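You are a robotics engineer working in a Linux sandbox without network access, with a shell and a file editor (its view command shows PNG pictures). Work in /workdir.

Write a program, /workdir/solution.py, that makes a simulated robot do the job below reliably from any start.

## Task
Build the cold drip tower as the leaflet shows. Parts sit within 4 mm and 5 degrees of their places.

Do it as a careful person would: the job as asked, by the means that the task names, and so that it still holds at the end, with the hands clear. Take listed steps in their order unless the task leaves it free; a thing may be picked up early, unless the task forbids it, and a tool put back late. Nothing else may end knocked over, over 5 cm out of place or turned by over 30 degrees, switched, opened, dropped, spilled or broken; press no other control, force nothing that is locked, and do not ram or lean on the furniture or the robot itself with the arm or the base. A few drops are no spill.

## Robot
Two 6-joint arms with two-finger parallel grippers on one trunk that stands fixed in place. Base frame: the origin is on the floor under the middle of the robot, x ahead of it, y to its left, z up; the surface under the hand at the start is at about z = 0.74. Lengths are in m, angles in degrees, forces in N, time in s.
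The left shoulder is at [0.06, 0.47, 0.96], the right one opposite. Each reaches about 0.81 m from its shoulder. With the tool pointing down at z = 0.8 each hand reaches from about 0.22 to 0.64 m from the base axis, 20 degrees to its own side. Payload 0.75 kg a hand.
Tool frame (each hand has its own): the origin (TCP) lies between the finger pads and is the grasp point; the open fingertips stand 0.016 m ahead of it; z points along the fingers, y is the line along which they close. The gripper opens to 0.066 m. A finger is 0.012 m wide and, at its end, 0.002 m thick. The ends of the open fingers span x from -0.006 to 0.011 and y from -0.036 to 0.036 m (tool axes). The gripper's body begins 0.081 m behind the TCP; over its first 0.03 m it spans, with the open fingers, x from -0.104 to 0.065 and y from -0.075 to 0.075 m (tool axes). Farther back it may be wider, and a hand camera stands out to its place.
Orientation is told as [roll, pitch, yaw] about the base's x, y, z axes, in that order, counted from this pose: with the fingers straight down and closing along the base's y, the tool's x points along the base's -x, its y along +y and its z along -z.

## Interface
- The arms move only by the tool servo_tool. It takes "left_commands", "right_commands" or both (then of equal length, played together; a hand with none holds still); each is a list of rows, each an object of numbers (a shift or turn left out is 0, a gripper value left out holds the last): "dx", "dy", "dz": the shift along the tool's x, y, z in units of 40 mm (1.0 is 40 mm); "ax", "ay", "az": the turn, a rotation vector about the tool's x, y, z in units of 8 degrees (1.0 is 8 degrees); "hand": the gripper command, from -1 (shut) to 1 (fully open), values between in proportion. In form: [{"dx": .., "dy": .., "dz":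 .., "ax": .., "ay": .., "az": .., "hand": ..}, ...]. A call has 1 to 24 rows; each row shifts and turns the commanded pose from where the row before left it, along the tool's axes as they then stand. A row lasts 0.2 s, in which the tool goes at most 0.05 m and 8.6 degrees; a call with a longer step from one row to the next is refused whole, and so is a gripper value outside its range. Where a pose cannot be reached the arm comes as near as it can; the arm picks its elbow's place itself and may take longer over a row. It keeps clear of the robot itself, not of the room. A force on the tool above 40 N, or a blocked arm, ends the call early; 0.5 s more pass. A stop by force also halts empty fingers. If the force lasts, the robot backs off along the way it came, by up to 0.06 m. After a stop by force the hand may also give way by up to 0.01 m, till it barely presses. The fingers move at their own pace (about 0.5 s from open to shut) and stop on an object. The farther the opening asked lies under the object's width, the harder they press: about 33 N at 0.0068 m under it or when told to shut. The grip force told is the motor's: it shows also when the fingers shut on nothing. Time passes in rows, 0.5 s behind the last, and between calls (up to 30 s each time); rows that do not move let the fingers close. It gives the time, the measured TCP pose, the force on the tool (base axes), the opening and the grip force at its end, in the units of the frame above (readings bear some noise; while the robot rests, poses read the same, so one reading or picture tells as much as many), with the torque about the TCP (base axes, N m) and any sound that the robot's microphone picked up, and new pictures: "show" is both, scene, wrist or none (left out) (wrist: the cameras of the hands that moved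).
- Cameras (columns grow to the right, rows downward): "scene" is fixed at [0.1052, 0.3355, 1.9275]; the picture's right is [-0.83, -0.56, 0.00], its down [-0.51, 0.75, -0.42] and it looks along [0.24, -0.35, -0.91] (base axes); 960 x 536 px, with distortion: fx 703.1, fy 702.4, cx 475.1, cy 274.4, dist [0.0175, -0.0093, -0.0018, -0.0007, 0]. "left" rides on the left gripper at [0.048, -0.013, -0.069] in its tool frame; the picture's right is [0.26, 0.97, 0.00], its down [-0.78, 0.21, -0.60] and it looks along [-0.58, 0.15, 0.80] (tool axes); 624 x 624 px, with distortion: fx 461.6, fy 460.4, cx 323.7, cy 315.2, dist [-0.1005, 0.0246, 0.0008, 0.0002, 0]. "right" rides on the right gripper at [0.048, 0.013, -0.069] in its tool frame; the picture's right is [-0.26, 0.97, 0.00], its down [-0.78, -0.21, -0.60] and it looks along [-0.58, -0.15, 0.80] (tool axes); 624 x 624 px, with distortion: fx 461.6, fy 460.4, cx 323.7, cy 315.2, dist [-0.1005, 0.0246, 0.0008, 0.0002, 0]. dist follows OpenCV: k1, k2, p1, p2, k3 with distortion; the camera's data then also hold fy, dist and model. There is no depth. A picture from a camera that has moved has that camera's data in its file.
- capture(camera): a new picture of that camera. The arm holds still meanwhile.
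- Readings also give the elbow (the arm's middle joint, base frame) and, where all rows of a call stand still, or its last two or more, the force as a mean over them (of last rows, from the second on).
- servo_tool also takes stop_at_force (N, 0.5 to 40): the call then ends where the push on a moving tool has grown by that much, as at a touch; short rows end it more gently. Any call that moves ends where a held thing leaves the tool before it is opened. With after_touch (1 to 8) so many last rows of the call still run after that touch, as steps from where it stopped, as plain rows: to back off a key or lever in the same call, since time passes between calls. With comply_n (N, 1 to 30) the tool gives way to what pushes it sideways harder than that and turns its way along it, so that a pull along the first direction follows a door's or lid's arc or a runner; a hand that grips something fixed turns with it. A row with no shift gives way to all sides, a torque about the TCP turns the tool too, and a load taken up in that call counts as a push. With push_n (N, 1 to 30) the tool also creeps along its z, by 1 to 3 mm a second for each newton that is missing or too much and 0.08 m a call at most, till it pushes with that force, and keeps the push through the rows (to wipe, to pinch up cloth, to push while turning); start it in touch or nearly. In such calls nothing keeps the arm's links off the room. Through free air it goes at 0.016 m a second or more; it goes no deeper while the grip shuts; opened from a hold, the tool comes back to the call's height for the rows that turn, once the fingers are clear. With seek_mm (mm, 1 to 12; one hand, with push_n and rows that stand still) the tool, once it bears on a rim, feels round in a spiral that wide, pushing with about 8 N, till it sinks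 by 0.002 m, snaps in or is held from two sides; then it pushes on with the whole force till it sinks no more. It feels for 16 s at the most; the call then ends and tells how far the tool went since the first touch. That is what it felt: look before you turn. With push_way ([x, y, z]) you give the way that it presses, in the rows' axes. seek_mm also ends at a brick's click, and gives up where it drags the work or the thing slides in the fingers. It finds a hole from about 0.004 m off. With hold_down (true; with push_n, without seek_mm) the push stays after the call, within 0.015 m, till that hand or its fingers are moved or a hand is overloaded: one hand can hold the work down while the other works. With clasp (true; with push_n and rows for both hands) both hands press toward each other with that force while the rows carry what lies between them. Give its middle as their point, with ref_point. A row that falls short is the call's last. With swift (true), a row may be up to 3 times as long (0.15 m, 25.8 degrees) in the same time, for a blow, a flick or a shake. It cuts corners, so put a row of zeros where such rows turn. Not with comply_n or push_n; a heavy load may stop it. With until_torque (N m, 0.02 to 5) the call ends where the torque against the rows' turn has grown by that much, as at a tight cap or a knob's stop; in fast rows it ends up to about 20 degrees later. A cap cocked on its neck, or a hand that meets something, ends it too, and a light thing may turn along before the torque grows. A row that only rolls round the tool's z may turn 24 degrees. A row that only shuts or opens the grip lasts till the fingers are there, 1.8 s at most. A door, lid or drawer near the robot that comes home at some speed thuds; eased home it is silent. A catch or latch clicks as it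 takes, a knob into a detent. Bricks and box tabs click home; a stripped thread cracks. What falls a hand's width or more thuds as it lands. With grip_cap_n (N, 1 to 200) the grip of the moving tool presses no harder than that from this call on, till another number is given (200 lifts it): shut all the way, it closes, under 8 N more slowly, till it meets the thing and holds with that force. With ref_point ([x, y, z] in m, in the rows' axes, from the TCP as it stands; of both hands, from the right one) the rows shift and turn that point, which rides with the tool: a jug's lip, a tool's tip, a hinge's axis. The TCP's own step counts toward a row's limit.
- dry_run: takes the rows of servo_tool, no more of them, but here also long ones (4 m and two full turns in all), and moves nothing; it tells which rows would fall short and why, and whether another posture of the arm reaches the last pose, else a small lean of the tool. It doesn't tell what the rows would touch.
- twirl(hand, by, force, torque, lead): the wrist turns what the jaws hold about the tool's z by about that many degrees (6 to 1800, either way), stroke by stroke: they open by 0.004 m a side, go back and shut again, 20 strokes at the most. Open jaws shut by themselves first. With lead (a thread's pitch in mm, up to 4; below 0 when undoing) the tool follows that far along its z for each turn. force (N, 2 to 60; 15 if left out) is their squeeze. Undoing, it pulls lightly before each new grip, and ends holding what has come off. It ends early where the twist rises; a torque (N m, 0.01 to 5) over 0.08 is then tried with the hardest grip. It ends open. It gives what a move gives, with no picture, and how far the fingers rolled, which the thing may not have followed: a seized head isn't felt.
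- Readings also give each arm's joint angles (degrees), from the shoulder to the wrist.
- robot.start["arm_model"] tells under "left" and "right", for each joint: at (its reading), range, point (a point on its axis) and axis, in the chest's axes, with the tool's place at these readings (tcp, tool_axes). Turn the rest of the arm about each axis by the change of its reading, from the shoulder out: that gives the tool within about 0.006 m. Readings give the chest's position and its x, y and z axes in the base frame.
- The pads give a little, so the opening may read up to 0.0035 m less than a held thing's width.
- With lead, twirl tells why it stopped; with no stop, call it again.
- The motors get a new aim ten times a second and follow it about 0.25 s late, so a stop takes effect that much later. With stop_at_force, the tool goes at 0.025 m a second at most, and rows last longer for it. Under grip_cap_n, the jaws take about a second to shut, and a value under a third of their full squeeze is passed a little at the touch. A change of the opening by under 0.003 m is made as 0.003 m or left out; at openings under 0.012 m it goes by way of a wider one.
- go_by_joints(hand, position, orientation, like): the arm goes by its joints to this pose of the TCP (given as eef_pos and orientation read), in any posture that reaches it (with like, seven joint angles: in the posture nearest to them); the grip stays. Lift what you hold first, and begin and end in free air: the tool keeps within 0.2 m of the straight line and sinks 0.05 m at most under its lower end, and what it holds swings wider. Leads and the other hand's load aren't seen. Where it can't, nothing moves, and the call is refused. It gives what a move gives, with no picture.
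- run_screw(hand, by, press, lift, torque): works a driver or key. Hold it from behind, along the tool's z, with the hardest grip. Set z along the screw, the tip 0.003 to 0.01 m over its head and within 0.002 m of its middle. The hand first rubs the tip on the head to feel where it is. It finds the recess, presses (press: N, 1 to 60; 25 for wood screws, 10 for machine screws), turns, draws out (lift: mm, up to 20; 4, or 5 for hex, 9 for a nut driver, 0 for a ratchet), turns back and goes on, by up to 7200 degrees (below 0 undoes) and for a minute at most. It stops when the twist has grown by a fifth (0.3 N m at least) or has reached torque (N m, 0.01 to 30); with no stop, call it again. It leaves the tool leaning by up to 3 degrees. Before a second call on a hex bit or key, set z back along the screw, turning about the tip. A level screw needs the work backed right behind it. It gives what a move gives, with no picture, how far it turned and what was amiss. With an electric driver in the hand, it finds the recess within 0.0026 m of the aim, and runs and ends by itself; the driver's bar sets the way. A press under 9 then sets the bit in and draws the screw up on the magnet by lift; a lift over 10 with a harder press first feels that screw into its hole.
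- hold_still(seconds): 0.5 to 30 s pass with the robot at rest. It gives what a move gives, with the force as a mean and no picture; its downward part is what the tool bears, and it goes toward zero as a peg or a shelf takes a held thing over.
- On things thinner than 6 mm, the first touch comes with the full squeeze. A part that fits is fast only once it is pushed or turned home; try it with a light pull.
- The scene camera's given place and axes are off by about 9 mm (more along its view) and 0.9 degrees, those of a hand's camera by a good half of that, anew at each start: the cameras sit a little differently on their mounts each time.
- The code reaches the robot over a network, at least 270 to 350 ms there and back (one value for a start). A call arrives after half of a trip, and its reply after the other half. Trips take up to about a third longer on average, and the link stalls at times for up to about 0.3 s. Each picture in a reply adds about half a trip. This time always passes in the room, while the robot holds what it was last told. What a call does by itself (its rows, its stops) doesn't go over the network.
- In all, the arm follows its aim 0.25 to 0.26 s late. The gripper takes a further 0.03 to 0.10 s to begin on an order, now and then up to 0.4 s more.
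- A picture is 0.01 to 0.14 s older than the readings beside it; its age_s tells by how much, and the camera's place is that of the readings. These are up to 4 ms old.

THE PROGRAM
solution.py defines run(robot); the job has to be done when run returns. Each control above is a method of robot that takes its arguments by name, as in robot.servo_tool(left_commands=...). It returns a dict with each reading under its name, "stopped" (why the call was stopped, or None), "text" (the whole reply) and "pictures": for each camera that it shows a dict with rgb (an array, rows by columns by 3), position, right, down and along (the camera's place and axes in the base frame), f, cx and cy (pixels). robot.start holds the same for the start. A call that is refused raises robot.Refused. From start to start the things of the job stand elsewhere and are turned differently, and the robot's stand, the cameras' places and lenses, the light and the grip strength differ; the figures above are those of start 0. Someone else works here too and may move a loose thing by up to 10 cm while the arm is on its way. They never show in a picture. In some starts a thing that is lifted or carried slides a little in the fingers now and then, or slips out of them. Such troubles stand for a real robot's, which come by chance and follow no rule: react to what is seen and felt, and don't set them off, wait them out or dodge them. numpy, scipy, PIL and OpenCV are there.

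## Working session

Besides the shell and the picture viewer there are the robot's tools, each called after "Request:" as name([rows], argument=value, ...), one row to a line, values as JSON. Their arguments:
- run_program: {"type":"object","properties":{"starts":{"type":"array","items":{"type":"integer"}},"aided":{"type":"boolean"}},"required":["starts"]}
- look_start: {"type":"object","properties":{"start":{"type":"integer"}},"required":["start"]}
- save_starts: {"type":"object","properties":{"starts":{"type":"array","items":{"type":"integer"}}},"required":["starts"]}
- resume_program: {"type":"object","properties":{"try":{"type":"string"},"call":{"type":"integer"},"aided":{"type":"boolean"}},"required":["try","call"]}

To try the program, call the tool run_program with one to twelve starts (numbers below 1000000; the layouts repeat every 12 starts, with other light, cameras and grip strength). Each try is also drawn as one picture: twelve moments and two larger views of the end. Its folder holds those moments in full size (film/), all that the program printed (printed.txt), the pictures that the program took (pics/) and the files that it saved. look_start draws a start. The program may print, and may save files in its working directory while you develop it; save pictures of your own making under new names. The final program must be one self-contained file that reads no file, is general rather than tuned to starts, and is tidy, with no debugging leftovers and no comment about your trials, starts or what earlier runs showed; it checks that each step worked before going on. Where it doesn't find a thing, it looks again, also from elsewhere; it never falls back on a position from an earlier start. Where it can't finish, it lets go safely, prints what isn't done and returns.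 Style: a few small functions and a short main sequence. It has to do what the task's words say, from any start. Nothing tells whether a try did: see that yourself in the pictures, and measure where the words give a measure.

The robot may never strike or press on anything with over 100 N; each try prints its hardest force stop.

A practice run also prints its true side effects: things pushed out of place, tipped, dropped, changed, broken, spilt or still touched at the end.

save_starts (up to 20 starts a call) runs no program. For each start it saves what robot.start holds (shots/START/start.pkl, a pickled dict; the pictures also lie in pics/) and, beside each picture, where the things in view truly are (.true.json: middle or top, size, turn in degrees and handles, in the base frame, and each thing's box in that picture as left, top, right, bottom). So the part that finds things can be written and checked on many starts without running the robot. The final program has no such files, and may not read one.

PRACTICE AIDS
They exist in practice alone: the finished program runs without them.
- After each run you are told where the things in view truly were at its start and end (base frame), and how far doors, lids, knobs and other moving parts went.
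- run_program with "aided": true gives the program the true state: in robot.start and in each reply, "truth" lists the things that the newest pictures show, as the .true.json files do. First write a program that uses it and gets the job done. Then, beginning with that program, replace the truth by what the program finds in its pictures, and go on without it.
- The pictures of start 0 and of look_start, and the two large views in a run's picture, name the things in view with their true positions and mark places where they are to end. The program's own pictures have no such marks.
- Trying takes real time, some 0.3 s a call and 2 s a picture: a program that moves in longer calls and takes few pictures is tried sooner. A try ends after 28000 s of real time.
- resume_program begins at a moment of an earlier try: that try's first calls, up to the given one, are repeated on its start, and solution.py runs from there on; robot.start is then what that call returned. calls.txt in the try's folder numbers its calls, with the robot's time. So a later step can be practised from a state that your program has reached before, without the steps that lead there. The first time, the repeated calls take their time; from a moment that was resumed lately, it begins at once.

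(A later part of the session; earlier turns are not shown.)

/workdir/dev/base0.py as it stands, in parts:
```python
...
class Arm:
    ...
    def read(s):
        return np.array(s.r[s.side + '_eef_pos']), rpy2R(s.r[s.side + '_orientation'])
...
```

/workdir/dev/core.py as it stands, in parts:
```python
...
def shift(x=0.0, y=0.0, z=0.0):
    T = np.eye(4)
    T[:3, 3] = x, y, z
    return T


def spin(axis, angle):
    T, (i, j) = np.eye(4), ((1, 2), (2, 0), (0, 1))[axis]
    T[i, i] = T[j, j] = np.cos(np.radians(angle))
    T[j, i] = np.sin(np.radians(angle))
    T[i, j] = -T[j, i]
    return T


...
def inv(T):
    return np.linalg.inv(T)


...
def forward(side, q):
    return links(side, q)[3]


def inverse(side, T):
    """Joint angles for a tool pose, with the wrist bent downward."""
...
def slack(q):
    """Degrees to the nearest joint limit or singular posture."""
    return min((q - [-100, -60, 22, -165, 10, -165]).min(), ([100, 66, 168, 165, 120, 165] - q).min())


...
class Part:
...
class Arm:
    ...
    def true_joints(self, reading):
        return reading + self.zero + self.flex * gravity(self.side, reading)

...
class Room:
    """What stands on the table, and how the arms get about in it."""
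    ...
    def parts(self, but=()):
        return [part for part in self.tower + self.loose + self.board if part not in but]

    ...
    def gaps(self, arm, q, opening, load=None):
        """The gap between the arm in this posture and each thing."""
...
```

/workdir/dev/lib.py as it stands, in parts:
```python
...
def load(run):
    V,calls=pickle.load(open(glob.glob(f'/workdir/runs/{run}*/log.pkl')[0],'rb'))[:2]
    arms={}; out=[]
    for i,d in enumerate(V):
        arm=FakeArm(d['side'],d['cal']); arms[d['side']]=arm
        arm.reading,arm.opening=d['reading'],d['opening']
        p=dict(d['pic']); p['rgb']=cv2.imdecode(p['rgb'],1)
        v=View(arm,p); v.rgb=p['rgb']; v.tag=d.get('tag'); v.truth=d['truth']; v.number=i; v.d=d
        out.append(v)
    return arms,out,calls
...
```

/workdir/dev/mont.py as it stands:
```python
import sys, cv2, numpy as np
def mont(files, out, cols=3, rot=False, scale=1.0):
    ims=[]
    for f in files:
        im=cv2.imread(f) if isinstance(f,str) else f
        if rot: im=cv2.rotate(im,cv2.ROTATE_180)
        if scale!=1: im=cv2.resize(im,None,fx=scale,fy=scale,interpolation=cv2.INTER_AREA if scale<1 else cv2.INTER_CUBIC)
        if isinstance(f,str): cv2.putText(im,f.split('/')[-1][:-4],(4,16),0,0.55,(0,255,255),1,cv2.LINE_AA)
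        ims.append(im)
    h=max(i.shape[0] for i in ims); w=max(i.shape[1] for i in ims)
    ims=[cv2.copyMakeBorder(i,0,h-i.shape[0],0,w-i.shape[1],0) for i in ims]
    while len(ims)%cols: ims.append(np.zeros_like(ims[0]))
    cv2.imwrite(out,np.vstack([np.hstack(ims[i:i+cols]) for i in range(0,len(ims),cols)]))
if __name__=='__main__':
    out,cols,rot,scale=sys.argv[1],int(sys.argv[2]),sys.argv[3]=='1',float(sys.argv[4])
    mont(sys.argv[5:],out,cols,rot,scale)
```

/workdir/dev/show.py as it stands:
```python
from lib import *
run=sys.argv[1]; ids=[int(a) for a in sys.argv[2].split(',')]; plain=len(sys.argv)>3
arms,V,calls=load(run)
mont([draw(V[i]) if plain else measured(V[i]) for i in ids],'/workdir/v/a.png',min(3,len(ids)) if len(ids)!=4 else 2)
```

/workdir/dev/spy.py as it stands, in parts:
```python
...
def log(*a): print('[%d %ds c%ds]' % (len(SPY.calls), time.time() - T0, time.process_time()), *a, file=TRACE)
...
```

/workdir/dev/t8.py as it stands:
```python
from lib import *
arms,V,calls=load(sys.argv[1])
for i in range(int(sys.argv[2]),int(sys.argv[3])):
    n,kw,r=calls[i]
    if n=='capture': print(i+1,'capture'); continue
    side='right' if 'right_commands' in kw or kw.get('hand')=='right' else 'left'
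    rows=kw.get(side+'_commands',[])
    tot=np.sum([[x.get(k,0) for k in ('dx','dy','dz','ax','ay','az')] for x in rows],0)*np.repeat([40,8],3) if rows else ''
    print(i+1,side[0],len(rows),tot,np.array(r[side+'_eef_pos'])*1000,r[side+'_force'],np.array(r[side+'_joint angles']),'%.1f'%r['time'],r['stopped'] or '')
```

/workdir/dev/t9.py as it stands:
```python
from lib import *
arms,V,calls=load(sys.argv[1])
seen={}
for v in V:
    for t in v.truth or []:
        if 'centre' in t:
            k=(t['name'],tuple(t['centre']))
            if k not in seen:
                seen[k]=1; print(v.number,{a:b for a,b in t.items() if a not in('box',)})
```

```bash
cd /workdir; sed -n '100,125p' /tmp/mon.txt | cut -c1-150; cat runs/010_start11/trace.txt | grep -v settled | cut -c1-170
```

```text
12:18:43
  PID %CPU   RSS CMD
    1  0.4 18652 /process_api --firecracker-init --addr 0.0.0.0:2024 --max-ws-buffer-size 32768 --block-local-connections --log-vsock-port 5002 --cont
               total        used        free      shared  buff/cache   available
Mem:            3984        2840         900          13         464        1144
12:19:03
  PID %CPU   RSS CMD
    1  0.4 18652 /process_api --firecracker-init --addr 0.0.0.0:2024 --max-ws-buffer-size 32768 --block-local-connections --log-vsock-port 5002 --cont
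               total        used        free      shared  buff/cache   available
Mem:            3984        2656        1096          13         453        1327
12:19:23
  PID %CPU   RSS CMD
[46 112s c17s] CAL [2.1 1.8 1.8 1.4 1.2 1.5 2.4 1.5 1.5 2.5 1.5 2.5] [(array([ 0.6, -0.1,  0.2, -1.1, -1. ,  1.7]), array([ 49.1,   6.5, -69.5])), (array([ 0.9, -0.3, -0.
[46 177s c45s] FOUND True base [ 452. -111.  740.]; shelf [338.  73. 740.]; pillar [560.  85. 752.]; shelf [348. 265. 740.]; pillar [504.  83. 752.]; carafe [ 302. -285. 
[46 178s c46s] PLAN right tilt 10 carafe [ 302. -285.  740.] hd 30 -> carafe [ 452. -111.  762.] hd 43 final
[49 193s c46s]   view 18 measure_part carafe [-1.8 -0.5  0.9 -0.  -0.1  0. ] match 0.89 n 105
[56 199s c46s]     grip 49.9 force 32.9
[59 203s c47s]   view 19 measure_load carafe [ 0.5 -0.1  0.  -0.1  0.   0. ] match 0.73 n 102
[62 209s c47s]   view 20 measure_load carafe [-0.1 -0.1  0.9 -0.   1.   0. ] match 0.57 n 101
[62 209s c47s]   view 20 measure_tower base [-0.8 -1.   0.8 -0.   0.  -0. ] match 0.66 n 143
[73 220s c47s]   view 21 measure_load carafe [ 0.  -0.  -0.  -0.4  0.1  0.1] match 0.50 n 102
[73 220s c47s]   lowered True [ 0.9  0.4  2.6  0.5 -0.1 -0.1] F [-1.1, -0.1, 7.9]
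[77 225s c48s]   view 22 measure_part carafe [-0.2  0.3  0.4  0.   0.1 -0. ] match 0.59 n 108
[77 229s c52s] PLAN left tilt 20 pillar [499. 194. 752.] hd -30 -> pillar [420. -55. 762.] hd -62 final
[81 238s c52s]   view 23 measure_part pillar [-1.  -0.2  1.4 -0.1  0.2  0. ] match 0.72 n 112
[88 244s c52s]     grip 20.7 force 33.0
[91 248s c53s]   view 24 measure_load pillar [-0.3  0.  -0.8 -0.1 -0.8  0. ] match 0.80 n 92
[95 255s c53s]   view 25 measure_load pillar [ 0.1 -0.1 -0.  -0.   0.   0. ] match 0.78 n 92
[95 255s c53s]   view 25 measure_tower carafe [ 0.6  1.4  1.2 -0.  -0.  -0. ] match 0.64 n 208
[107 266s c54s]   view 26 measure_load pillar [-0.4  0.1  0.3  0.2  0.6 -0.1] match 0.61 n 92
[107 266s c54s]   lowered True [-0.4 -0.3  0.9 -0.2  0.8 -0.3] F [6.1, -8.7, 1.6]
[111 270s c54s]   view 27 measure_part pillar [-0.2  0.2  0.9  0.   0.2  0. ] match 0.60 n 112
[111 273s c57s] PLAN right tilt 38 pillar [504.  83. 752.] hd 45 -> pillar [ 515. -112.  762.] hd -2 final
[117 282s c57s]   view 28 measure_part pillar [-1.7 -0.8 -0.2  0.  -0.   0. ] match 0.78 n 85
[124 287s c57s]     grip 20.7 force 33.0
[127 291s c58s]   view 29 measure_load pillar [ 2.5  0.1 -1.2 -0.3  1.2  0.3] match 0.83 n 63
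[130 296s c58s]   view 30 measure_load pillar [-1.2 -0.2  0.8  0.2 -0.5 -0.2] match 0.88 n 65
[130 296s c58s]   view 30 measure_tower pillar [ 0.  0.  0.  0.  0. -0.] match 0.00 n 0
[133 300s c58s]   lowered False [ 4.1  0.7 13.6  0.1 -0.8  0.1] F [7.3, 8.8, -5.1]
[135 303s c58s]   view 31 measure_load pillar [ 0.2 -0.  -0.1  0.1  1.2 -0.1] match 0.88 n 64
[135 303s c58s]   view 31 measure_tower pillar [ 0.  0.  0.  0.  0. -0.] match 0.00 n 0
[144 312s c59s]   view 32 measure_load pillar [-0.3  0.1  0.4  0.1  0.7 -0.1] match 0.88 n 42
[144 312s c59s]   lowered True [ 0.4 -0.9 -0.1 -0.2  0.5  0.2] F [2.6, 2.2, 3.9]
[148 317s c59s]   view 33 measure_part pillar [-2.3 -0.9  0.1  0.1 -0.   0. ] match 0.93 n 66
[148 319s c62s] PLAN left tilt 10 pillar [501. 138. 752.] hd -30 -> pillar [300. -60. 740.] hd -60 RELAY
[153 327s c62s]   view 34 measure_part pillar [-0.4  0.   1.  -0.1  0.2 -0. ] match 0.80 n 112
[158 331s c62s]     grip 20.7 force 32.9
[161 334s c63s]   view 35 measure_load pillar [-0.1  0.1 -0.  -0.3 -0.5  0.1] match 0.79 n 88
[163 338s c63s]   view 36 measure_load pillar [ 0.8 -0.4 -0.8 -0.2 -0.6  0. ] match 0.93 n 88
[166 342s c64s]   view 37 measure_load pillar [ 0.1 -0.  -0.1  0.2  1.1 -0. ] match 0.87 n 88
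[166 342s c64s]   lowered True [-0.  -0.2  1.7 -0.2  0.8  0. ] F [4.5, -12.0, 7.8]
[170 346s c64s]   view 38 measure_part pillar [-1.6 -0.3  1.4 -0.1  0.1 -0. ] match 0.88 n 112
[170 348s c66s] PLAN right tilt 10 pillar [299. -59. 740.] hd 60 -> pillar [ 418. -165.  762.] hd 43 final
[175 356s c67s]   view 39 measure_part pillar [-1.8 -1.   0.6 -0.1 -0.1 -0. ] match 0.82 n 110
[181 360s c67s]     grip 20.7 force 33.3
[184 382s c67s]   view 40 measure_load pillar [ 1.6 -0.1 -0.5 -0.4 -0.1  0.1] match 0.97 n 89
[187 442s c67s]   view 41 measure_load pillar [-1.1  0.   1.1 -0.1  0.7  0. ] match 0.67 n 90
[187 442s c67s]   view 41 measure_tower pillar [-0.6 -1.2  0.5  0.  -0.  -0. ] match 0.69 n 196
[197 467s c68s]   view 42 measure_load pillar [-0.  -0.   0.  -0.   0.7  0. ] match 0.60 n 90
[197 467s c68s]   lowered True [-0.6 -0.4  0.1 -0.   0.6 -0. ] F [2.2, 1.2, 6.0]
[201 476s c68s]   view 43 measure_part pillar [-0.2 -0.2  0.2 -0.   0.1 -0. ] match 0.56 n 111
[201 477s c69s] PLAN right tilt 10 shelf [338.  73. 740.] hd 60 -> shelf [ 451. -111.  862.] hd 58 final
[206 488s c69s]   view 44 measure_part shelf [ 1.4  0.9 -0.4  0.1  0.  -0.2] match 0.81 n 210
[211 498s c69s]     grip 28.9 force 32.6
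[214 505s c69s]   view 45 measure_load shelf [ 0.1 -0.1 -0.3  0.   0.1 -0.1] match 0.84 n 118
[217 515s c70s]   view 46 measure_load shelf [ 0. -0. -0. -0.  0.  0.] match 0.76 n 118
[217 515s c70s]   view 46 measure_tower pillar [ 0.1  0.1  0.5 -0.  -0.  -0. ] match 0.53 n 230
[224 532s c70s]   view 47 measure_load shelf [-0.1 -0.   0.1 -0.1  0.3  0.1] match 0.78 n 95
[224 532s c70s]   lowered True [-2.6  0.8  0.6  0.1  0.2  0.3] F [5.0, 4.3, 8.5]
[228 544s c71s]   view 48 measure_part shelf [-0.2  0.1  0.2  0.   0.1  0.1] match 0.69 n 164
[228 545s c71s] PLAN right tilt 10 chamber [ 289. -387.  740.] hd 15 -> chamber [ 451. -111.  862.] hd 43 final
[231 553s c72s]   view 49 measure_part chamber [-1.1 -0.6  0.7  0.  -0.2 -0. ] match 0.68 n 130
[236 562s c72s]     grip 56.9 force 33.1
[239 569s c72s]   view 50 measure_load chamber [ 0.4 -0.1 -0.3  0.2  0.1 -0. ] match 0.75 n 121
[242 582s c73s]   view 51 measure_load chamber [ 0.  0.  0. -0. -0.  0.] match 0.61 n 121
[242 582s c73s]   view 51 measure_tower shelf [-0.   0.2  0.1 -0.1 -0.1  0.1] match 0.58 n 170
[248 593s c73s]   view 52 measure_load chamber [ 0.1  0.1 -0.4 -0.   0.5  0. ] match 0.68 n 103
[248 593s c73s]   lowered True [ 0.2  0.4  0.8  0.   0.3 -0.1] F [1.6, 1.5, 3.8]
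[252 605s c73s]   view 53 measure_part chamber [ 0.7  0.2  0.7 -0.  -0.2 -0. ] match 0.78 n 116
[252 606s c74s] PLAN right tilt 10 filter [ 471. -474.  740.] hd -0 -> filter [ 451. -111.  882.] hd 43 final
[255 614s c75s]   view 54 measure_part filter [-1.8  0.5  1.   0.1 -0.1 -0. ] match 0.66 n 94
[260 623s c75s]     grip 12.5 force 32.6
[263 628s c75s]   view 55 measure_load filter [ 0.3 -0.1 -1.2 -0.   0.   0. ] match 0.73 n 87
[267 646s c76s]   view 56 measure_load filter [-0.   0.  -0.1 -0.2  0.1  0. ] match 0.67 n 87
[267 646s c77s]   view 56 measure_tower chamber [ 0.3  0.3  0.  -0.1 -0.1  0.1] match 0.59 n 217
[278 671s c77s]   view 57 measure_load filter [ 0.5  0.   0.3 -0.2 -0.6  0. ] match 0.63 n 77
[278 671s c77s]   lowered True [-0.1  1.3 -0.   0.5 -0.8 -0.2] F [0.5, 1.2, 4.7]
[282 683s c77s]   view 58 measure_part filter [ 0.2  1.5 -0.  -0.  -0.1  0. ] match 0.60 n 83
[282 687s c82s] PLAN left tilt 10 pillar [555. 197. 752.] hd -45 -> pillar [360.  20. 740.] hd -60 RELAY
[286 705s c83s]   view 59 measure_part pillar [-1.1 -0.4  2.1 -0.   0.1 -0. ] match 0.86 n 112
[293 713s c83s]     grip 20.7 force 33.7
[296 718s c83s]   view 60 measure_load pillar [ 0.5 -0.  -0.4  0.4 -0.1 -0.1] match 0.96 n 91
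[299 728s c84s]   view 61 measure_load pillar [-0.2  0.2  0.2  0.1  0.1 -0. ] match 0.84 n 90
[303 736s c84s]   view 62 measure_load pillar [-0.4  0.1  0.4  0.   1.1  0. ] match 0.82 n 89
[303 736s c84s]   lowered True [ 0.1  0.4  1.1  0.2  0.7 -0. ] F [1.4, -3.5, 6.0]
[307 745s c85s]   view 63 measure_part pillar [-0.8 -0.2  1.3 -0.   0.1 -0. ] match 0.80 n 112
[307 749s c88s] PLAN right tilt 20 pillar [359.  21. 740.] hd 60 -> pillar [ 515. -112.  874.] hd 44 final
[312 769s c89s]   view 64 measure_part pillar [-1.9 -1.5  0.5 -0.1 -0.1  0. ] match 0.90 n 112
[315 775s c89s]     grip 20.7 force 33.3
[318 782s c90s]   view 65 measure_load pillar [ 1.7 -0.  -0.4 -1.3 -0.3  0.5] match 0.99 n 93
[322 794s c91s]   view 66 measure_load pillar [-0.   0.   0.1  0.1  0.  -0. ] match 0.89 n 93
[322 795s c91s]   view 66 measure_tower filter [-0.  -0.2 -0.   0.   0.  -0.1] match 0.82 n 4
[334 821s c92s]   view 67 measure_load pillar [ 0.1  0.  -0.   0.2 -0.1 -0.1] match 0.78 n 85
[334 821s c92s]   lowered True [ 1.6 -0.4  0.8 -0.2 -0.4  0. ] F [2.6, 1.4, 5.5]
[338 832s c92s]   view 68 measure_part pillar [-1.3 -0.3  0.8 -0.1 -0.  -0. ] match 0.79 n 104
[338 833s c94s] PLAN left tilt 30 pillar [557. 141. 752.] hd -30 -> pillar [421. -55. 874.] hd -61 final
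[342 850s c94s]   view 69 measure_part pillar [-1.6 -0.2  1.8 -0.   0.  -0. ] match 0.94 n 106
[346 856s c94s]     grip 20.7 force 32.7
[349 864s c95s]   view 70 measure_load pillar [ 0.8 -0.2 -0.5 -0.2 -0.3  0.1] match 0.92 n 88
[352 875s c96s]   view 71 measure_load pillar [-0.8  0.1  0.9  0.3  0.3 -0.1] match 0.74 n 86
[352 876s c96s]   view 71 measure_tower pillar [-0.4  1.4  1.3  0.1  0.  -0.3] match 0.66 n 369
[364 900s c97s]   view 72 measure_load pillar [-0.   0.   0.   0.1 -0.2 -0.1] match 0.75 n 85
[364 900s c97s]   lowered True [ 1.3 -0.8  1.5 -0.2 -0.2 -0.2] F [0.4, -1.4, 4.1]
[368 913s c97s]   view 73 measure_part pillar [ 0.8 -0.7  1.1 -0.1  0.1  0. ] match 0.56 n 103
[368 916s c100s] PLAN left tilt 20 pillar [560.  85. 752.] hd -45 -> pillar [300.  60. 740.] hd -60 RELAY
[372 927s c101s]   view 74 measure_part pillar [-1.4 -0.4  1.9 -0.   0.1 -0. ] match 0.94 n 112
[378 937s c101s]     grip 20.7 force 33.0
[381 945s c102s]   view 75 measure_load pillar [ 2.  -0.2  0.7 -0.2 -0.2  0. ] match 0.98 n 95
[384 953s c102s]   view 76 measure_load pillar [ 0.1 -0.  -0.1  0.  -0.  -0. ] match 0.85 n 95
[389 964s c103s]   view 77 measure_load pillar [-0.1  0.   0.   0.   0.1 -0. ] match 0.84 n 95
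[389 964s c103s]   lowered True [ 3.1 -0.9  1.5  0.1 -0.1 -0. ] F [-0.5, -2.2, 5.8]
[393 972s c103s]   view 78 measure_part pillar [ 2.1 -0.2  1.1  0.1  0.1 -0. ] match 0.84 n 112
[393 974s c105s] PLAN right tilt 10 pillar [301.  58. 740.] hd 60 -> pillar [ 417. -164.  874.] hd 43 final
[398 990s c106s]   view 79 measure_part pillar [-3.  -1.8  0.6 -0.1 -0.1  0. ] match 0.82 n 110
[406 1000s c106s]     grip 20.7 force 33.0
[409 1008s c106s]   view 80 measure_load pillar [ 0.5 -0.  -0.7 -1.  -0.5  0.2] match 0.96 n 91
[413 1021s c107s]   view 81 measure_load pillar [-0.9  0.   0.9 -0.2  0.5  0. ] match 0.63 n 91
[413 1022s c108s]   view 81 measure_tower pillar [-0.2 -1.4 -0.   0.  -0.1 -0.3] match 0.55 n 389
[418 1037s c108s]   view 82 measure_load pillar [ 0.   0.  -0.1  0.2  1.3 -0. ] match 0.59 n 83
[418 1037s c108s]   lowered True [ 1.7 -1.   0.7 -0.4  0.6 -0.1] F [5.9, 4.2, 9.9]
[422 1053s c109s]   view 83 measure_part pillar [ 1.4 -0.1 -1.1  0.2 -0.1  0. ] match 0.51 n 101
[422 1054s c111s] PLAN left tilt 0 shelf [348. 265. 740.] hd -91 -> shelf [360.  60. 740.] hd -60 RELAY
[426 1069s c111s]   view 84 measure_part shelf [ 1.3  0.5  0.9 -0.1  0.  -0. ] match 0.82 n 213
[429 1075s c111s]     grip 28.9 force 33.2
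[432 1082s c112s]   view 85 measure_load shelf [ 0.1 -0.1 -1.   0.   0.1 -0.1] match 0.86 n 115
[434 1091s c113s]   view 86 measure_load shelf [ 0.1 -0.  -0.   0.   0.   0. ] match 0.81 n 115
[444 1108s c113s]   view 87 measure_load shelf [-0.  -0.  -0.   0.   0.2 -0. ] match 0.80 n 115
[444 1108s c113s]   lowered True [-2.2  0.   1.5  0.   0.2 -0.1] F [-6.1, 7.0, 7.9]
[448 1118s c114s]   view 88 measure_part shelf [-2.1  0.6  0.9 -0.   0.  -0.2] match 0.81 n 193
[448 1119s c114s] PLAN right tilt 10 shelf [361.  58. 740.] hd 60 -> shelf [ 451. -111.  974.] hd 58 final
[453 1139s c115s]   view 89 measure_part shelf [ 1.6  0.9 -0.3  0.1  0.  -0.2] match 0.77 n 213
[459 1145s c115s]     grip 28.9 force 33.3
[462 1152s c116s]   view 90 measure_load shelf [-0.6 -0.1 -0.3 -0.1 -0.2 -0.2] match 0.82 n 118
[466 1165s c117s]   view 91 measure_load shelf [ 0. -0.  0.  0.  0. -0.] match 0.82 n 118
[466 1166s c118s]   view 91 measure_tower pillar [ 0.4 -0.3  0.  -0.  -0.1  0.2] match 0.47 n 369
[477 1197s c118s]   lowered False [-4.3  0.9 15.6  0.5  2.1 -0.2] F [-1.0, -1.0, 2.8]
[479 1204s c118s]   view 92 measure_load shelf [-0.  -0.  -0.6  0.1 -1.3 -0.2] match 0.80 n 119
[479 1204s c119s]   view 92 measure_tower pillar [ 0.1  0.1  0.2 -0.  -0.1  0.2] match 0.50 n 390
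[490 1232s c119s]   view 93 measure_load shelf [-0. -0.  0. -0. -0. -0.] match 0.79 n 100
[490 1232s c119s]   lowered True [-1.3  0.5  0.3  0.1  0.2  0.1] F [2.4, 1.6, 7.8]
[494 1249s c120s]   view 94 measure_part shelf [-0.1  0.   0.1  0.   0.1  0.1] match 0.68 n 157
[494 1250s c121s] PLAN right tilt 20 flask [ 526. -316.  740.] hd 15 -> flask [ 451. -111.  974.] hd 43 final
[498 1265s c122s]   view 95 measure_part flask [-1.9  0.1  1.3  0.1 -0.1  0. ] match 0.83 n 108
[503 1278s c122s]     grip 52.6 force 32.9
[506 1290s c122s]   view 96 measure_load flask [ 0.3 -0.1  0.5  0.2  0.1 -0.1] match 0.70 n 84
[509 1312s c123s]   view 97 measure_load flask [ 0.   0.  -0.2  0.  -0.1 -0. ] match 0.70 n 83
[509 1313s c124s]   view 97 measure_tower shelf [-0.3  0.2 -0.  -0.  -0.   0. ] match 0.54 n 87
[519 1353s c124s]   view 98 measure_load flask [-0.   0.  -0.   0.   0.2 -0. ] match 0.72 n 79
[519 1353s c124s]   lowered True [ 1.4 -0.5  1.1 -0.1 -0.4 -0.1] F [13.4, 10.9, 6.4]
[523 1374s c125s]   view 99 measure_part flask [ 1.3 -0.4  1.3 -0.  -0.2  0. ] match 0.80 n 100
[523 1375s c125s] PLAN right tilt 30 lid [ 715. -424.  740.] hd 0 -> lid [ 451. -111. 1056.] hd 43 final
[527 1390s c126s]   view 100 measure_part lid [-2.1 -0.7  0.3  0.  -0.  -0. ] match 0.87 n 69
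[537 1412s c126s]     grip 16.4 force 33.4
[540 1423s c127s]   view 101 measure_load lid [ 0.4 -0.1 -0.4  0.  -0.4 -0. ] match 0.98 n 39
[544 1445s c128s]   view 102 measure_load lid [-0.  -0.   0.1 -0.1  0.3  0.1] match 0.93 n 39
[544 1446s c128s]   view 102 measure_tower flask [ 0.7 -0.1  0.2 -0.1  0.   0.2] match 0.59 n 103
[553 1471s c129s]   view 103 measure_load lid [ 0.1 -0.  -0.1 -0.1 -0.3  0.1] match 0.97 n 23
[553 1471s c129s]   lowered True [ 0.8 -0.7  0.2  0.  -0.7 -0.1] F [11.4, 10.1, 6.2]
[557 1491s c129s]   view 104 measure_part lid [ 1.1 -0.5 -0.  -0.   0.   0. ] match 0.90 n 48
[558 1499s c129s] END
```

```bash
cd /workdir && cat runs/010_start7/trace.txt | head -14 | cut -c1-200; head -12 runs/009_start7/trace.txt | cut -c1-200; cd dev; python3 t9.py 010_start7 | grep carafe | cut -c1-200;  python3 t9.py 009_start7 | grep carafe | cut -c1-200; python3 t8.py 010_start7 44 61; cd ..; for s in 6 0 2 1; do echo == $s; grep -v settled runs/010_start$s/trace.txt | grep -B8 TROUBLE | cut -c1-200; done
```

```text
[48 109s c16s] CAL [1.7 1.9 1.6 1.5 1.7 1.  1.2 0.5 2.3 2.3 1.3 2.  2.3] [(array([ 0.3, -0.3,  0.1, -0.7,  1.2,  2.4]), array([ 52.5,  13.3, -66.8])), (array([ 0. , -0.2,  0.3,  0.1,  1. , -0.6]), arr
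[48 199s c48s] FOUND True base [460.  20. 740.]; pillar [557. 298. 752.]; pillar [543. 352. 752.]; carafe [298. -16. 740.]; pillar [517. 230. 752.]; pillar [572. 244. 752.]; pillar [489. 338. 752.]; p
[48 202s c49s] PLAN left tilt 10 carafe [298. -16. 740.] hd -60 -> carafe [460.  20. 762.] hd -48 final
[52 221s c50s]   view 18 measure_part carafe [-0.7  0.9  1.1  0.1  0.1  0. ] match 0.87 n 123
[57 224s c50s]     settled 1.0
[60 227s c50s]     settled 1.3
[61 227s c50s]     grip 0.0 force 23.5
[61 227s c50s] TROUBLE the fingers missed the carafe
[61 227s c50s] Traceback (most recent call last):
  File "solution.py", line 1121, in run
    try: _run(SPY)
         ~~~~^^^^^
  File "solution.py", line 1065, in run
    builder.install(name, [seat + [0, 0, height] for seat in seats], depth)
[48 113s c23s] CAL [2.2 1.6 1.9 1.5 2.2 1.  1.4 0.4 2.5 2.6 1.5 1.9 2.9] [(array([ 0.3, -0.5,  0.2, -0.7,  1.2,  2.3]), array([ 52.5,  13.3, -66.9])), (array([-0. , -0.2,  0.3,  0.2,  0.9, -0.7]), arr
[48 163s c69s] FOUND True base [460.  20. 740.]; pillar [557. 298. 752.]; pillar [517. 230. 752.]; pillar [489. 338. 752.]; pillar [543. 352. 752.]; pillar [503. 283. 752.]; lid [ 607. -258.  740.]; p
[48 165s c71s] PLAN left tilt 10 carafe [298. -17. 740.] hd -60 -> carafe [460.  20. 761.] hd -48 final
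[52 187s c72s]   view 18 measure_part carafe [-0.5  0.8  1.2  0.   0.  -0. ] match 0.89 n 121
[54 189s c72s]     settled 1.2
[55 191s c72s]     settled 0.8
[56 192s c72s]     grip 50.9 force 33.4
[59 197s c72s]   view 19 measure_load carafe [ 0.9  0.1  1.  -0.   0.6  0. ] match 0.74 n 102
[62 203s c73s]   view 20 measure_load carafe [-0.1 -0.   0.1  0.1  0.  -0. ] match 0.56 n 103
[62 203s c73s]   view 20 measure_tower base [-0.8  0.4  1.   0.   0.  -0.1] match 0.65 n 151
[67 210s c73s]     settled 0.8
[69 213s c73s]   view 21 measure_load carafe [ 0.   0.1 -0.1  0.3  0.5 -0.1] match 0.55 n 98
0 {'name': 'glass carafe', 'centre': [0.303, -0.017, 0.782], 'size': [0.076, 0.076, 0.084], 'yaw': -2.0, 'tilt': 0, 'foot_top_z': [0.74, 0.824]}
0 {'name': 'glass carafe', 'centre': [0.303, -0.017, 0.782], 'size': [0.076, 0.076, 0.084], 'yaw': -2.0, 'tilt': 0, 'foot_top_z': [0.74, 0.824]}
19 {'name': 'glass carafe', 'centre': [0.303, -0.017, 0.816], 'size': [0.076, 0.076, 0.084], 'yaw': -2.0, 'tilt': 0, 'foot_top_z': [0.774, 0.858]}
20 {'name': 'glass carafe', 'centre': [0.466, 0.022, 0.827], 'size': [0.076, 0.076, 0.084], 'yaw': 10.0, 'tilt': 0, 'foot_top_z': [0.785, 0.869]}
21 {'name': 'glass carafe', 'centre': [0.464, 0.019, 0.804], 'size': [0.076, 0.076, 0.084], 'yaw': 10.0, 'tilt': 0, 'foot_top_z': [0.762, 0.846]}
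45 capture
46 r 24 [ -92.07 -121.03   58.78   -2.57   11.64  -84.17] [413.2 -28.5 980. ] [-11.4, -12.8, -4.7] [ 51.8  38.3   0.   48.1  -1.3  84.  -29.4] 115.2 
47 r 12 [ 66.74 -59.27   7.78  -5.91  -4.31 -45.42] [490.3 -81.1 970. ] [2.4, 1.7, 3.0] [ 39.4  47.9   0.   32.5   7.8  93.5 -86.8] 118.5 
48 capture
49 l 1 [0 0 0 0 0 0] [ 329.7  521.3 1073.4] [1.0, -0.2, 0.5] [-11.  -16.5   0.  104.8   0.2  91.   -1.1] 149.9 
50 r 20 [ 477.81  -54.48 -153.87    7.54   10.76  135.21] [ 333.7 -519.2 1069.6] [7.2, -0.4, 3.5] [-10.5 -16.2   0.  105.3   0.4  89.6  -2.5] 154.8 
51 l 24 [-209.22 -560.07  207.88    8.78  -10.65   69.77] [292.1 -13.6 885.1] [-5.7, 13.4, -0.7] [64.5 33.4  0.  75.4 -0.5 60.5  4. ] 160.5 
52 capture
53 l 6 [ 2.91  7.43 37.06 -0.27  0.35 -0.24] [300.5 -17.3 850.7] [-4.2, 4.7, 2.4] [63.9 37.3  0.  75.5 -0.6 56.4  3.6] 163.2 
54 l 1 [ -3.03  -5.21 -13.14   0.19  -1.24   0.17] [300.5 -16.8 851.8] [7.0, -14.1, -1.6] [63.9 36.8  0.  76.  -0.6 55.8  3.6] 164.2 
55 l 1 [ 1.62 -0.63 11.09 -0.12  1.13  0.04] [299.7 -15.7 851.9] [-4.0, 9.1, 1.8] [63.9 36.8  0.  76.1 -0.6 56.2  3.7] 165.2 
56 l 1 [-0.52 -0.58  0.07 -0.01 -0.03  0.03] [299.6 -15.9 850.3] [-4.2, 12.0, 1.2] [63.9 37.   0.  76.1 -0.6 56.2  3.7] 166.2 
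57 l 1 [-2.18 -0.57 -4.4   0.02 -0.5   0.02] [298.5 -17.1 852.4] [-2.0, 5.5, -0.3] [64.2 37.   0.  75.7 -1.  56.5  4.3] 167.2 
58 l 5 [ 1.08  3.29 32.17  0.14  0.1   0.16] [300.2 -23.3 825.2] [-7.1, 11.9, 1.8] [64.2 40.4  0.  74.9 -0.6 53.8  3.6] 169.0 
59 l 1 [ -1.48   2.13 -11.51  -0.16  -0.84  -0.63] [301.3 -23.9 826. ] [6.9, -14.6, -3.5] [64.2 40.3  0.  75.  -0.6 53.4  3.9] 170.1 
60 l 1 [ 6.07  0.63 10.35 -0.13  1.4   0.6 ] [302.3 -22.3 825.3] [1.7, -4.1, 1.1] [64.1 40.2  0.  75.3 -0.9 53.4  3.9] 171.1 
61 l 1 [0 0 0 0 0 0] [302.5 -21.6 825.2] [-0.7, -1.6, 0.4] [64.  40.3  0.  75.3 -0.8 53.4  3.6] 172.4 
== 6
[296 788s c92s]   view 66 measure_tower pillar [ 0.6  0.   0.2 -0.   0.  -0. ] match 1.00 n 9
[301 798s c92s]   view 67 measure_load pillar [-0.1  0.   0.1 -0.   0.2  0. ] match 0.86 n 64
[301 798s c92s]   lowered True [ 0.4 -0.6  1.  -0.1  0.  -0.1] F [10.9, -20.2, 0.6]
[305 808s c93s]   view 68 measure_part pillar [-0.4 -0.9  1.2 -0.1 -0.   0. ] match 1.00 n 74
[305 809s c93s] PLAN left tilt 30 shelf [355. 281. 740.] hd 63 -> shelf [425. -67. 974.] hd -67 final
[310 821s c94s]   view 69 measure_part shelf [-0.6  0.8 -0.1  0.1  0.  -0. ] match 0.85 n 228
[314 827s c94s]     grip 28.9 force 31.3
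[316 831s c94s] !! servo_tool stopped in row 1 (left hand): the held thing left the tool; the commanded pose is now the measured one ["left joints allow a turn about the tool's z of: [310.0, -30.0]", 
[316 831s c94s] TROUBLE the left arm stopped: stopped in row 1 (left hand): the held thing left the tool; the commanded pose is now the measured one
== 0
[86 250s c54s]   view 25 measure_load pillar [ 0.8 -0.2 -0.8 -0.2 -0.5  0. ] match 0.96 n 92
[94 257s c55s]   view 26 measure_load pillar [ 0.   0.   0.   0.  -0.1 -0. ] match 0.91 n 92
[94 257s c55s]   lowered True [ 0.4  0.5  1.7  0.  -0.3  0. ] F [-5.3, 11.5, 5.3]
[98 262s c55s]   view 27 measure_part pillar [ 0.3  0.2  1.5 -0.   0.1  0. ] match 0.92 n 111
[98 265s c58s] PLAN right tilt 20 pillar [300. -60. 740.] hd 60 -> pillar [ 605. -119.  762.] hd 34 final
[103 275s c58s]   view 28 measure_part pillar [-2.2 -1.3  1.7  0.1 -0.1 -0. ] match 0.87 n 108
[106 278s c58s]     grip 20.8 force 32.7
[109 282s c59s]   view 29 measure_load pillar [ 1.   0.6 -0.3  0.  -0.2  0. ] match 0.93 n 86
[109 282s c59s] TROUBLE no free way for the right arm
== 2
[363 869s c96s]   view 75 measure_load pillar [ 0.  -0.  -0.1  0.  -0.  -0. ] match 0.86 n 93
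[366 875s c96s]   view 76 measure_load pillar [ 0.  -0.   0.1  0.   0.4 -0. ] match 0.86 n 93
[366 875s c96s]   lowered True [ 2.7  0.2  1.5 -0.1 -0.1 -0. ] F [-1.7, 3.6, 4.9]
[370 884s c97s]   view 77 measure_part pillar [ 2.3  0.1  1.5 -0.1 -0.  -0. ] match 0.94 n 107
[370 886s c98s] PLAN right tilt 10 pillar [301.  58. 740.] hd 60 -> pillar [ 535. -161.  874.] hd 33 final
[375 902s c99s]   view 78 measure_part pillar [-1.7 -2.6 -0.2 -0.1  0.  -0. ] match 0.87 n 112
[384 915s c99s]     grip 20.5 force 32.2
[387 920s c100s]   view 79 measure_load pillar [ 0.4  0.2  0.4  0.1 -0.5 -0. ] match 0.93 n 92
[387 921s c100s] TROUBLE no free way for the right arm
== 1
[247 692s c81s]   view 55 measure_tower filter [ 0.  0.  0. -0.  0.  0.] match 0.00 n 0
[254 708s c82s]   view 56 measure_load pillar [-0.2 -0.   0.1 -0.  -0.6  0. ] match 0.86 n 70
[254 708s c82s]   lowered True [ 2.2  0.8  1.2 -0.  -0.8  0.2] F [13.2, -18.3, 2.1]
[258 718s c82s]   view 57 measure_part pillar [-1.1  1.7  1.3  0.  -0.  -0. ] match 0.90 n 82
[258 720s c85s] PLAN left tilt 38 pillar [445. 223. 752.] hd -120 -> pillar [ 369. -120.  874.] hd -64 final
[263 733s c85s]   view 58 measure_part pillar [-2.3 -1.5  1.   0.2  0.   0. ] match 0.87 n 84
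[268 743s c85s]     grip 20.5 force 27.5
[271 750s c86s]   view 59 measure_load pillar [ 1.   0.   0.4  0.1  0.3 -0.1] match 0.79 n 69
[271 751s c86s] TROUBLE no free way for the left arm
```

```bash
cd /workdir/dev && cat > t10.py <<'EOF'
from lib import *
import re
run=sys.argv[1]
arms,V,calls=load(run)
v=V[-1]; arm=v.arm
m=v.d['measures'][-1]
room=Room(); room.loose=[Part(n,p) for n,p in m['others']]
tr=open(glob.glob(f'/workdir/runs/{run}*/trace.txt')[0]).read()
found=[l for l in tr.split('\n') if 'FOUND' in l][0]
room.known=np.array([[float(x) for x in a.split()][:2] for a in re.findall(r'\[([^\]]*)\]',found)[1:]])
n,p=m['parts'][0]; arm.load=Part(n,inv(v.hand)@m['result'][0]@p)
arm.joints=arm.true_joints(arm.reading)
plan=[l for l in tr.split('\n') if 'PLAN' in l][-1]; print(plan)
g=[float(x) for x in re.findall(r'\[([^\]]*)\]',plan)[-1].split()]; hd=float(plan.split('hd')[-1].split()[0])
goal=inverse(arm.side,shift(*g)@shift(z=34)@spin(Z,hd)@inv(arm.load.pose))
names=['table','stand','leaf']+[p.name for p in room.parts()]
for q in (arm.joints,goal):
    print(q,slack(q),{n+str(i):round(x) for i,(n,x) in enumerate(zip(names,room.gaps(arm,q,arm.opening,arm.load))) if x<60})
    T=forward(arm.side,q); inward=-spin(Z,q[0])[:3,0]
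    for up,back in itertools.product((0,45,90,150,220,300),(0,70,150,240)):
        w=inverse(arm.side,shift(*(inward*back+[0,0,up]))@T)
        G=np.min([room.gaps(arm,x,arm.opening,arm.load) for x in np.linspace(q,w,15)],0)
        print('  ',up,back,'%.0f'%slack(w),{n+str(i):round(x) for i,(n,x) in enumerate(zip(names,G)) if x<25})
EOF
python3 t10.py 010_start0; python3 t10.py 010_start1 | head -60
```

```text
[98 265s c58s] PLAN right tilt 20 pillar [300. -60. 740.] hd 60 -> pillar [ 605. -119.  762.] hd 34 final
[ 59.35  19.19 104.02   0.45  36.51  -0.57] 26.51486539425313 {'table0': 45}
   0 0 27 {}
   0 70 21 {}
   0 150 17 {'stand1': 18}
   0 240 14 {'stand1': -8}
   45 0 34 {}
   45 70 29 {}
   45 150 27 {'stand1': 24}
   45 240 19 {'stand1': -8}
   90 0 41 {}
   90 70 38 {}
   90 150 37 {}
   90 240 26 {'stand1': 4}
   150 0 41 {}
   150 70 41 {}
   150 150 41 {}
   150 240 23 {}
   220 0 41 {}
   220 70 41 {}
   220 150 41 {}
   220 240 23 {}
   300 0 26 {}
   300 70 31 {}
   300 150 32 {}
   300 240 27 {}
[32.57 56.93 32.1   0.56 71.1  -1.26] 9.067969304342 {'leaf2': 17, 'base3': 24, 'carafe4': 15}
   0 0 9 {'leaf2': 17, 'base3': 24, 'carafe4': 15}
   0 70 29 {'leaf2': 17, 'base3': 24, 'carafe4': 0}
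   0 150 33 {'leaf2': 17, 'base3': 24, 'carafe4': 0}
   0 240 25 {'leaf2': 17, 'base3': 24, 'carafe4': 0}
   45 0 -11 {'leaf2': 17, 'base3': 24, 'carafe4': 15}
   45 70 32 {'leaf2': 17, 'base3': 24, 'carafe4': 0}
   45 150 40 {'leaf2': 17, 'base3': 24, 'carafe4': 0}
   45 240 34 {'leaf2': 17, 'base3': 24, 'carafe4': 0}
   90 0 -11 {'leaf2': 17, 'base3': 24, 'carafe4': 15}
   90 70 33 {'leaf2': 17, 'base3': 24, 'carafe4': 3}
   90 150 48 {'leaf2': 17, 'base3': 24, 'carafe4': 0}
   90 240 42 {'leaf2': 17, 'base3': 24, 'carafe4': 0}
   150 0 -11 {'leaf2': 17, 'base3': 24, 'carafe4': 14}
   150 70 23 {'leaf2': 17, 'base3': 24, 'carafe4': 11}
   150 150 51 {'leaf2': 17, 'base3': 24, 'carafe4': 6}
   150 240 54 {'leaf2': 17, 'base3': 24, 'carafe4': 4}
   220 0 -11 {'leaf2': 17, 'base3': 24, 'carafe4': 13}
   220 70 -11 {'leaf2': 17, 'base3': 24, 'carafe4': 13}
   220 150 37 {'leaf2': 17, 'base3': 24, 'carafe4': 10}
   220 240 43 {'leaf2': 17, 'base3': 24, 'carafe4': 10}
   300 0 -11 {'leaf2': 17, 'base3': 24, 'carafe4': 13}
   300 70 -11 {'leaf2': 17, 'base3': 24, 'carafe4': 13}
   300 150 0 {'leaf2': 17, 'base3': 24, 'carafe4': 13}
   300 240 26 {'leaf2': 17, 'base3': 24, 'carafe4': 13}
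[523 1375s c125s] PLAN right tilt 30 lid [ 715. -424.  740.] hd 0 -> lid [ 451. -111. 1056.] hd 43 final
[42.25  9.08 66.34  0.73 74.46 -1.25] 44.33883488536186 {'flask15': 1}
   0 0 44 {'flask15': 1}
   0 70 49 {'flask15': 0}
   0 150 40 {'flask15': 0}
   0 240 23 {'flask15': 0}
   45 0 30 {'flask15': 1}
   45 70 40 {'flask15': 0}
   45 150 40 {'flask15': 0}
   45 240 26 {'flask15': 1}
   90 0 3 {'flask15': 1}
   90 70 29 {'flask15': 1}
   90 150 31 {'flask15': 1}
   90 240 27 {'flask15': 1}
   150 0 -11 {'flask15': 1}
   150 70 -11 {'flask15': 1}
   150 150 16 {'flask15': 1}
   150 240 15 {'flask15': 1}
   220 0 -11 {'flask15': 1}
   220 70 -11 {'flask15': 1}
   220 150 -11 {'flask15': 1}
   220 240 -9 {'flask15': 1}
   300 0 -11 {'flask15': 1}
   300 70 -11 {'flask15': 1}
   300 150 -11 {'flask15': 1}
   300 240 -17 {'flask15': 1}
[42.57 11.39 56.27  0.25 82.21 -0.28] 34.274328508510635 {'flask15': 27}
   0 0 34 {}
   0 70 42 {}
   0 150 41 {}
   0 240 25 {}
   45 0 13 {}
   45 70 32 {}
   45 150 33 {}
   45 240 29 {}
   90 0 -11 {}
   90 70 19 {}
   90 150 23 {}
   90 240 21 {}
   150 0 -11 {}
   150 70 -11 {}
   150 150 3 {}
   150 240 7 {}
   220 0 -11 {}
   220 70 -11 {}
   220 150 -11 {}
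   220 240 -16 {}
   300 0 -11 {}
   300 70 -11 {}
   300 150 -11 {}
   300 240 -17 {}
```

```bash
cd /workdir && grep -h "!!" runs/010_start6/trace.txt | cut -c1-900; grep -rhi "short" runs/00[2-8]*/printed.txt runs/00[2-8]*/trace.txt 2>/dev/null | cut -c1-400 | sort | uniq -c | sort -rn | head -8; head -5 runs/010_start6/calls.txt | cut -c1-300; python3 - <<'EOF'
import pickle,glob
for f in sorted(glob.glob('/workdir/runs/00[2-8]*/*.pkl')): print(f)
V,calls=pickle.load(open('/workdir/runs/010_start6/log.pkl','rb'))
print({k:v for k,v in calls[-1][2].items() if k!='truth'})
EOF
```

```text
[316 831s c94s] !! servo_tool stopped in row 1 (left hand): the held thing left the tool; the commanded pose is now the measured one ["left joints allow a turn about the tool's z of: [310.0, -30.0]", 'stopped in row 1 (left hand): the held thing left the tool; the commanded pose is now the measured one']
1 1.9 s go_by_joints
2 3.3 s go_by_joints
3 4.3 s servo_tool
4 6.7 s servo_tool
5 7.0 s capture
/workdir/runs/004_start5/log.pkl
/workdir/runs/005_start1/log.pkl
/workdir/runs/005_start7/log.pkl
/workdir/runs/006_start3/log.pkl
/workdir/runs/006_start7/log.pkl
/workdir/runs/008_start4/log.pkl
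/workdir/runs/008_start7/log.pkl
/workdir/runs/008_start9/log.pkl
{'stopped': 'stopped in row 1 (left hand): the held thing left the tool; the commanded pose is now the measured one', 'time': 593.3, 'left_eef_pos': [0.33, 0.2266, 0.7734], 'left_orientation': [0.8, -28.8, 59.5], 'left_force': [-0.4, 1.9, 0.6], 'left_wrist_torque': [-0.09, 0.07, -0.11], 'left_opening': 0.0, 'left_finger_force': 23.6, 'left_joint angles': [55.7, 32.0, 0.0, 109.4, -30.9, 56.7, 136.7], 'left_elbow': [0.1781, 0.2969, 1.1827], 'right_eef_pos': [0.3161, -0.5205, 1.0715], 'right_orientation': [0.7, 2.0, -14.1], 'right_force': [-0.6, -0.8, -0.2], 'right_wrist_torque': [-0.01, -0.03, -0.01], 'right_opening': 0.0244, 'right_finger_force': 0.0, 'right_joint angles': [-11.8, -17.2, 0.0, 105.9, 0.8, 93.3, 2.3], 'right_elbow': [0.029, -0.4641, 1.2639], "left joints allow a turn about the tool's z of": [310.0, -30.0], 'chest position': [-0.0001, -0.0001, 0.9601], 'chest axes': [[1.0, 0.0, 0.0], [0.0, 1.0, 0.0], [0.0, 0.0, 1.0]], 'stopped in row 1 (left hand)': 'the held thing left the tool; the commanded pose is now the measured one'}
```

```bash
cd /workdir && python3 - <<'EOF'
import json
for s in range(12):
    T={}
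    for cam in ('scene','left','right'):
        d=json.load(open(f'shots/{s}/pics/000_{cam}.true.json'))
        d=d if isinstance(d,list) else d.get('things',d)
        for t in d:
            if 'centre' in t: T[(t['name'],tuple(t['centre']))]=t
    print(s,'; '.join('%s %d %d'%(n.split()[-1],c[0]*1000,c[1]*1000) for (n,c) in T if n.split()[-1] not in('pillar',)))
EOF
```

```text
0 base 539 -124; shelf 423 59; shelf 417 221; carafe 359 -215; chamber 678 -412; filter 456 -286; flask 575 -275; lid 505 -438
1 base 405 -64; shelf 270 119; shelf 248 294; carafe 225 -265; chamber 210 -38; filter 339 -369; flask 431 -244; lid 518 -402; sign 395 -665; board 415 229
2 base 470 -183; shelf 388 23; shelf 363 204; carafe 296 -221; chamber 315 -126; filter 445 -524; flask 383 -368; lid 511 -409; leaflet 715 -206; sign 495 -765
3 base 484 28; shelf 347 235; shelf 335 422; carafe 319 -96; chamber 304 -286; filter 300 48; flask 565 -305; lid 464 -246; lever 764 761
4 base 524 -29; shelf 362 154; shelf 427 329; carafe 403 -183; chamber 308 -200; filter 529 -373; flask 533 -203; lid 646 -328
5 base 488 -114; shelf 356 65; shelf 359 241; carafe 323 -294; chamber 359 -425; filter 617 -396; flask 445 -274; lid 504 -388; leaflet 710 -56; lever 764 612
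6 base 422 -74; shelf 389 109; shelf 350 288; carafe 405 -425; chamber 381 -305; filter 498 -369; flask 511 -238; lid 643 -343; lever 764 662; leaflet 729 -74
7 base 464 20; shelf 356 215; shelf 325 366; carafe 303 -17; chamber 284 -156; filter 410 -169; flask 481 -290; lid 611 -258; board 534 290
8 base 499 26; shelf 343 231; shelf 326 404; carafe 396 -279; chamber 300 -313; filter 371 -123; flask 312 -14; lid 573 -260; leaflet 717 22; board 509 343
9 base 500 -8; shelf 368 176; shelf 422 369; carafe 323 -142; chamber 312 -39; filter 654 -279; flask 461 -186; lid 419 -345
10 base 473 31; shelf 373 223; shelf 337 398; carafe 303 -180; chamber 409 -289; filter 315 -300; flask 437 -165; lid 299 -10; board 522 344; leaflet 709 60
11 base 449 -112; shelf 354 72; shelf 362 256; carafe 299 -286; chamber 286 -388; filter 466 -475; flask 522 -317; lid 710 -427; leaflet 703 -114; lever 764 611
```

```bash
cd /workdir && sed -i "s#runs/{run}\*/log.pkl#runs/{run}/log.pkl#" dev/lib.py && sed -i "s#runs/{run}\*/trace#runs/{run}/trace#" dev/t10.py && cd dev && for r in 010_start0 010_start1 010_start2 010_start11 010_start7 008_start4 008_start9; do echo $r; python3 t9.py $r | grep -i "leaflet\|sign'" | cut -c1-200; done; python3 show.py 010_start1 0,1,2,3,4,5 p
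```

```text
010_start0
1 {'name': 'roast sign', 'centre': [0.545, -0.715, 0.813], 'size': [0.27, 0.006, 0.135], 'yaw': 0.0, 'tilt': 0, 'foot_top_z': [0.746, 0.881]}
2 {'name': 'tower leaflet', 'centre': [0.741, -0.08, 0.873], 'size': [0.42, 0.193, 0.265], 'yaw': -90.0, 'tilt': 0, 'foot_top_z': [0.74, 1.005]}
010_start1
0 {'name': 'roast sign', 'centre': [0.395, -0.665, 0.813], 'size': [0.27, 0.006, 0.135], 'yaw': 0.0, 'tilt': 0, 'foot_top_z': [0.746, 0.881]}
2 {'name': 'tower leaflet', 'centre': [0.622, -0.072, 0.873], 'size': [0.42, 0.193, 0.265], 'yaw': -93.0, 'tilt': 0, 'foot_top_z': [0.74, 1.005]}
010_start2
1 {'name': 'tower leaflet', 'centre': [0.715, -0.206, 0.873], 'size': [0.42, 0.193, 0.265], 'yaw': -90.0, 'tilt': 0, 'foot_top_z': [0.74, 1.005]}
4 {'name': 'roast sign', 'centre': [0.495, -0.765, 0.813], 'size': [0.27, 0.006, 0.135], 'yaw': 0.0, 'tilt': 0, 'foot_top_z': [0.746, 0.881]}
010_start11
1 {'name': 'roast sign', 'centre': [0.495, -0.715, 0.813], 'size': [0.27, 0.006, 0.135], 'yaw': 0.0, 'tilt': 0, 'foot_top_z': [0.746, 0.881]}
1 {'name': 'tower leaflet', 'centre': [0.703, -0.114, 0.873], 'size': [0.42, 0.193, 0.265], 'yaw': -92.0, 'tilt': 0, 'foot_top_z': [0.74, 1.005]}
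010_start7
0 {'name': 'roast sign', 'centre': [0.495, -0.565, 0.813], 'size': [0.27, 0.006, 0.135], 'yaw': 0.0, 'tilt': 0, 'foot_top_z': [0.746, 0.881]}
2 {'name': 'tower leaflet', 'centre': [0.718, 0.06, 0.873], 'size': [0.42, 0.193, 0.265], 'yaw': -90.0, 'tilt': 0, 'foot_top_z': [0.74, 1.005]}
008_start4
0 {'name': 'tower leaflet', 'centre': [0.771, 0.002, 0.873], 'size': [0.42, 0.193, 0.265], 'yaw': -91.0, 'tilt': 0, 'foot_top_z': [0.74, 1.005]}
10 {'name': 'roast sign', 'centre': [0.545, -0.615, 0.813], 'size': [0.27, 0.006, 0.135], 'yaw': 0.0, 'tilt': 0, 'foot_top_z': [0.746, 0.881]}
008_start9
1 {'name': 'tower leaflet', 'centre': [0.776, 0.065, 0.873], 'size': [0.42, 0.193, 0.265], 'yaw': -90.0, 'tilt': 0, 'foot_top_z': [0.74, 1.005]}
13 {'name': 'roast sign', 'centre': [0.545, -0.615, 0.813], 'size': [0.27, 0.006, 0.135], 'yaw': 0.0, 'tilt': 0, 'foot_top_z': [0.746, 0.881]}
```

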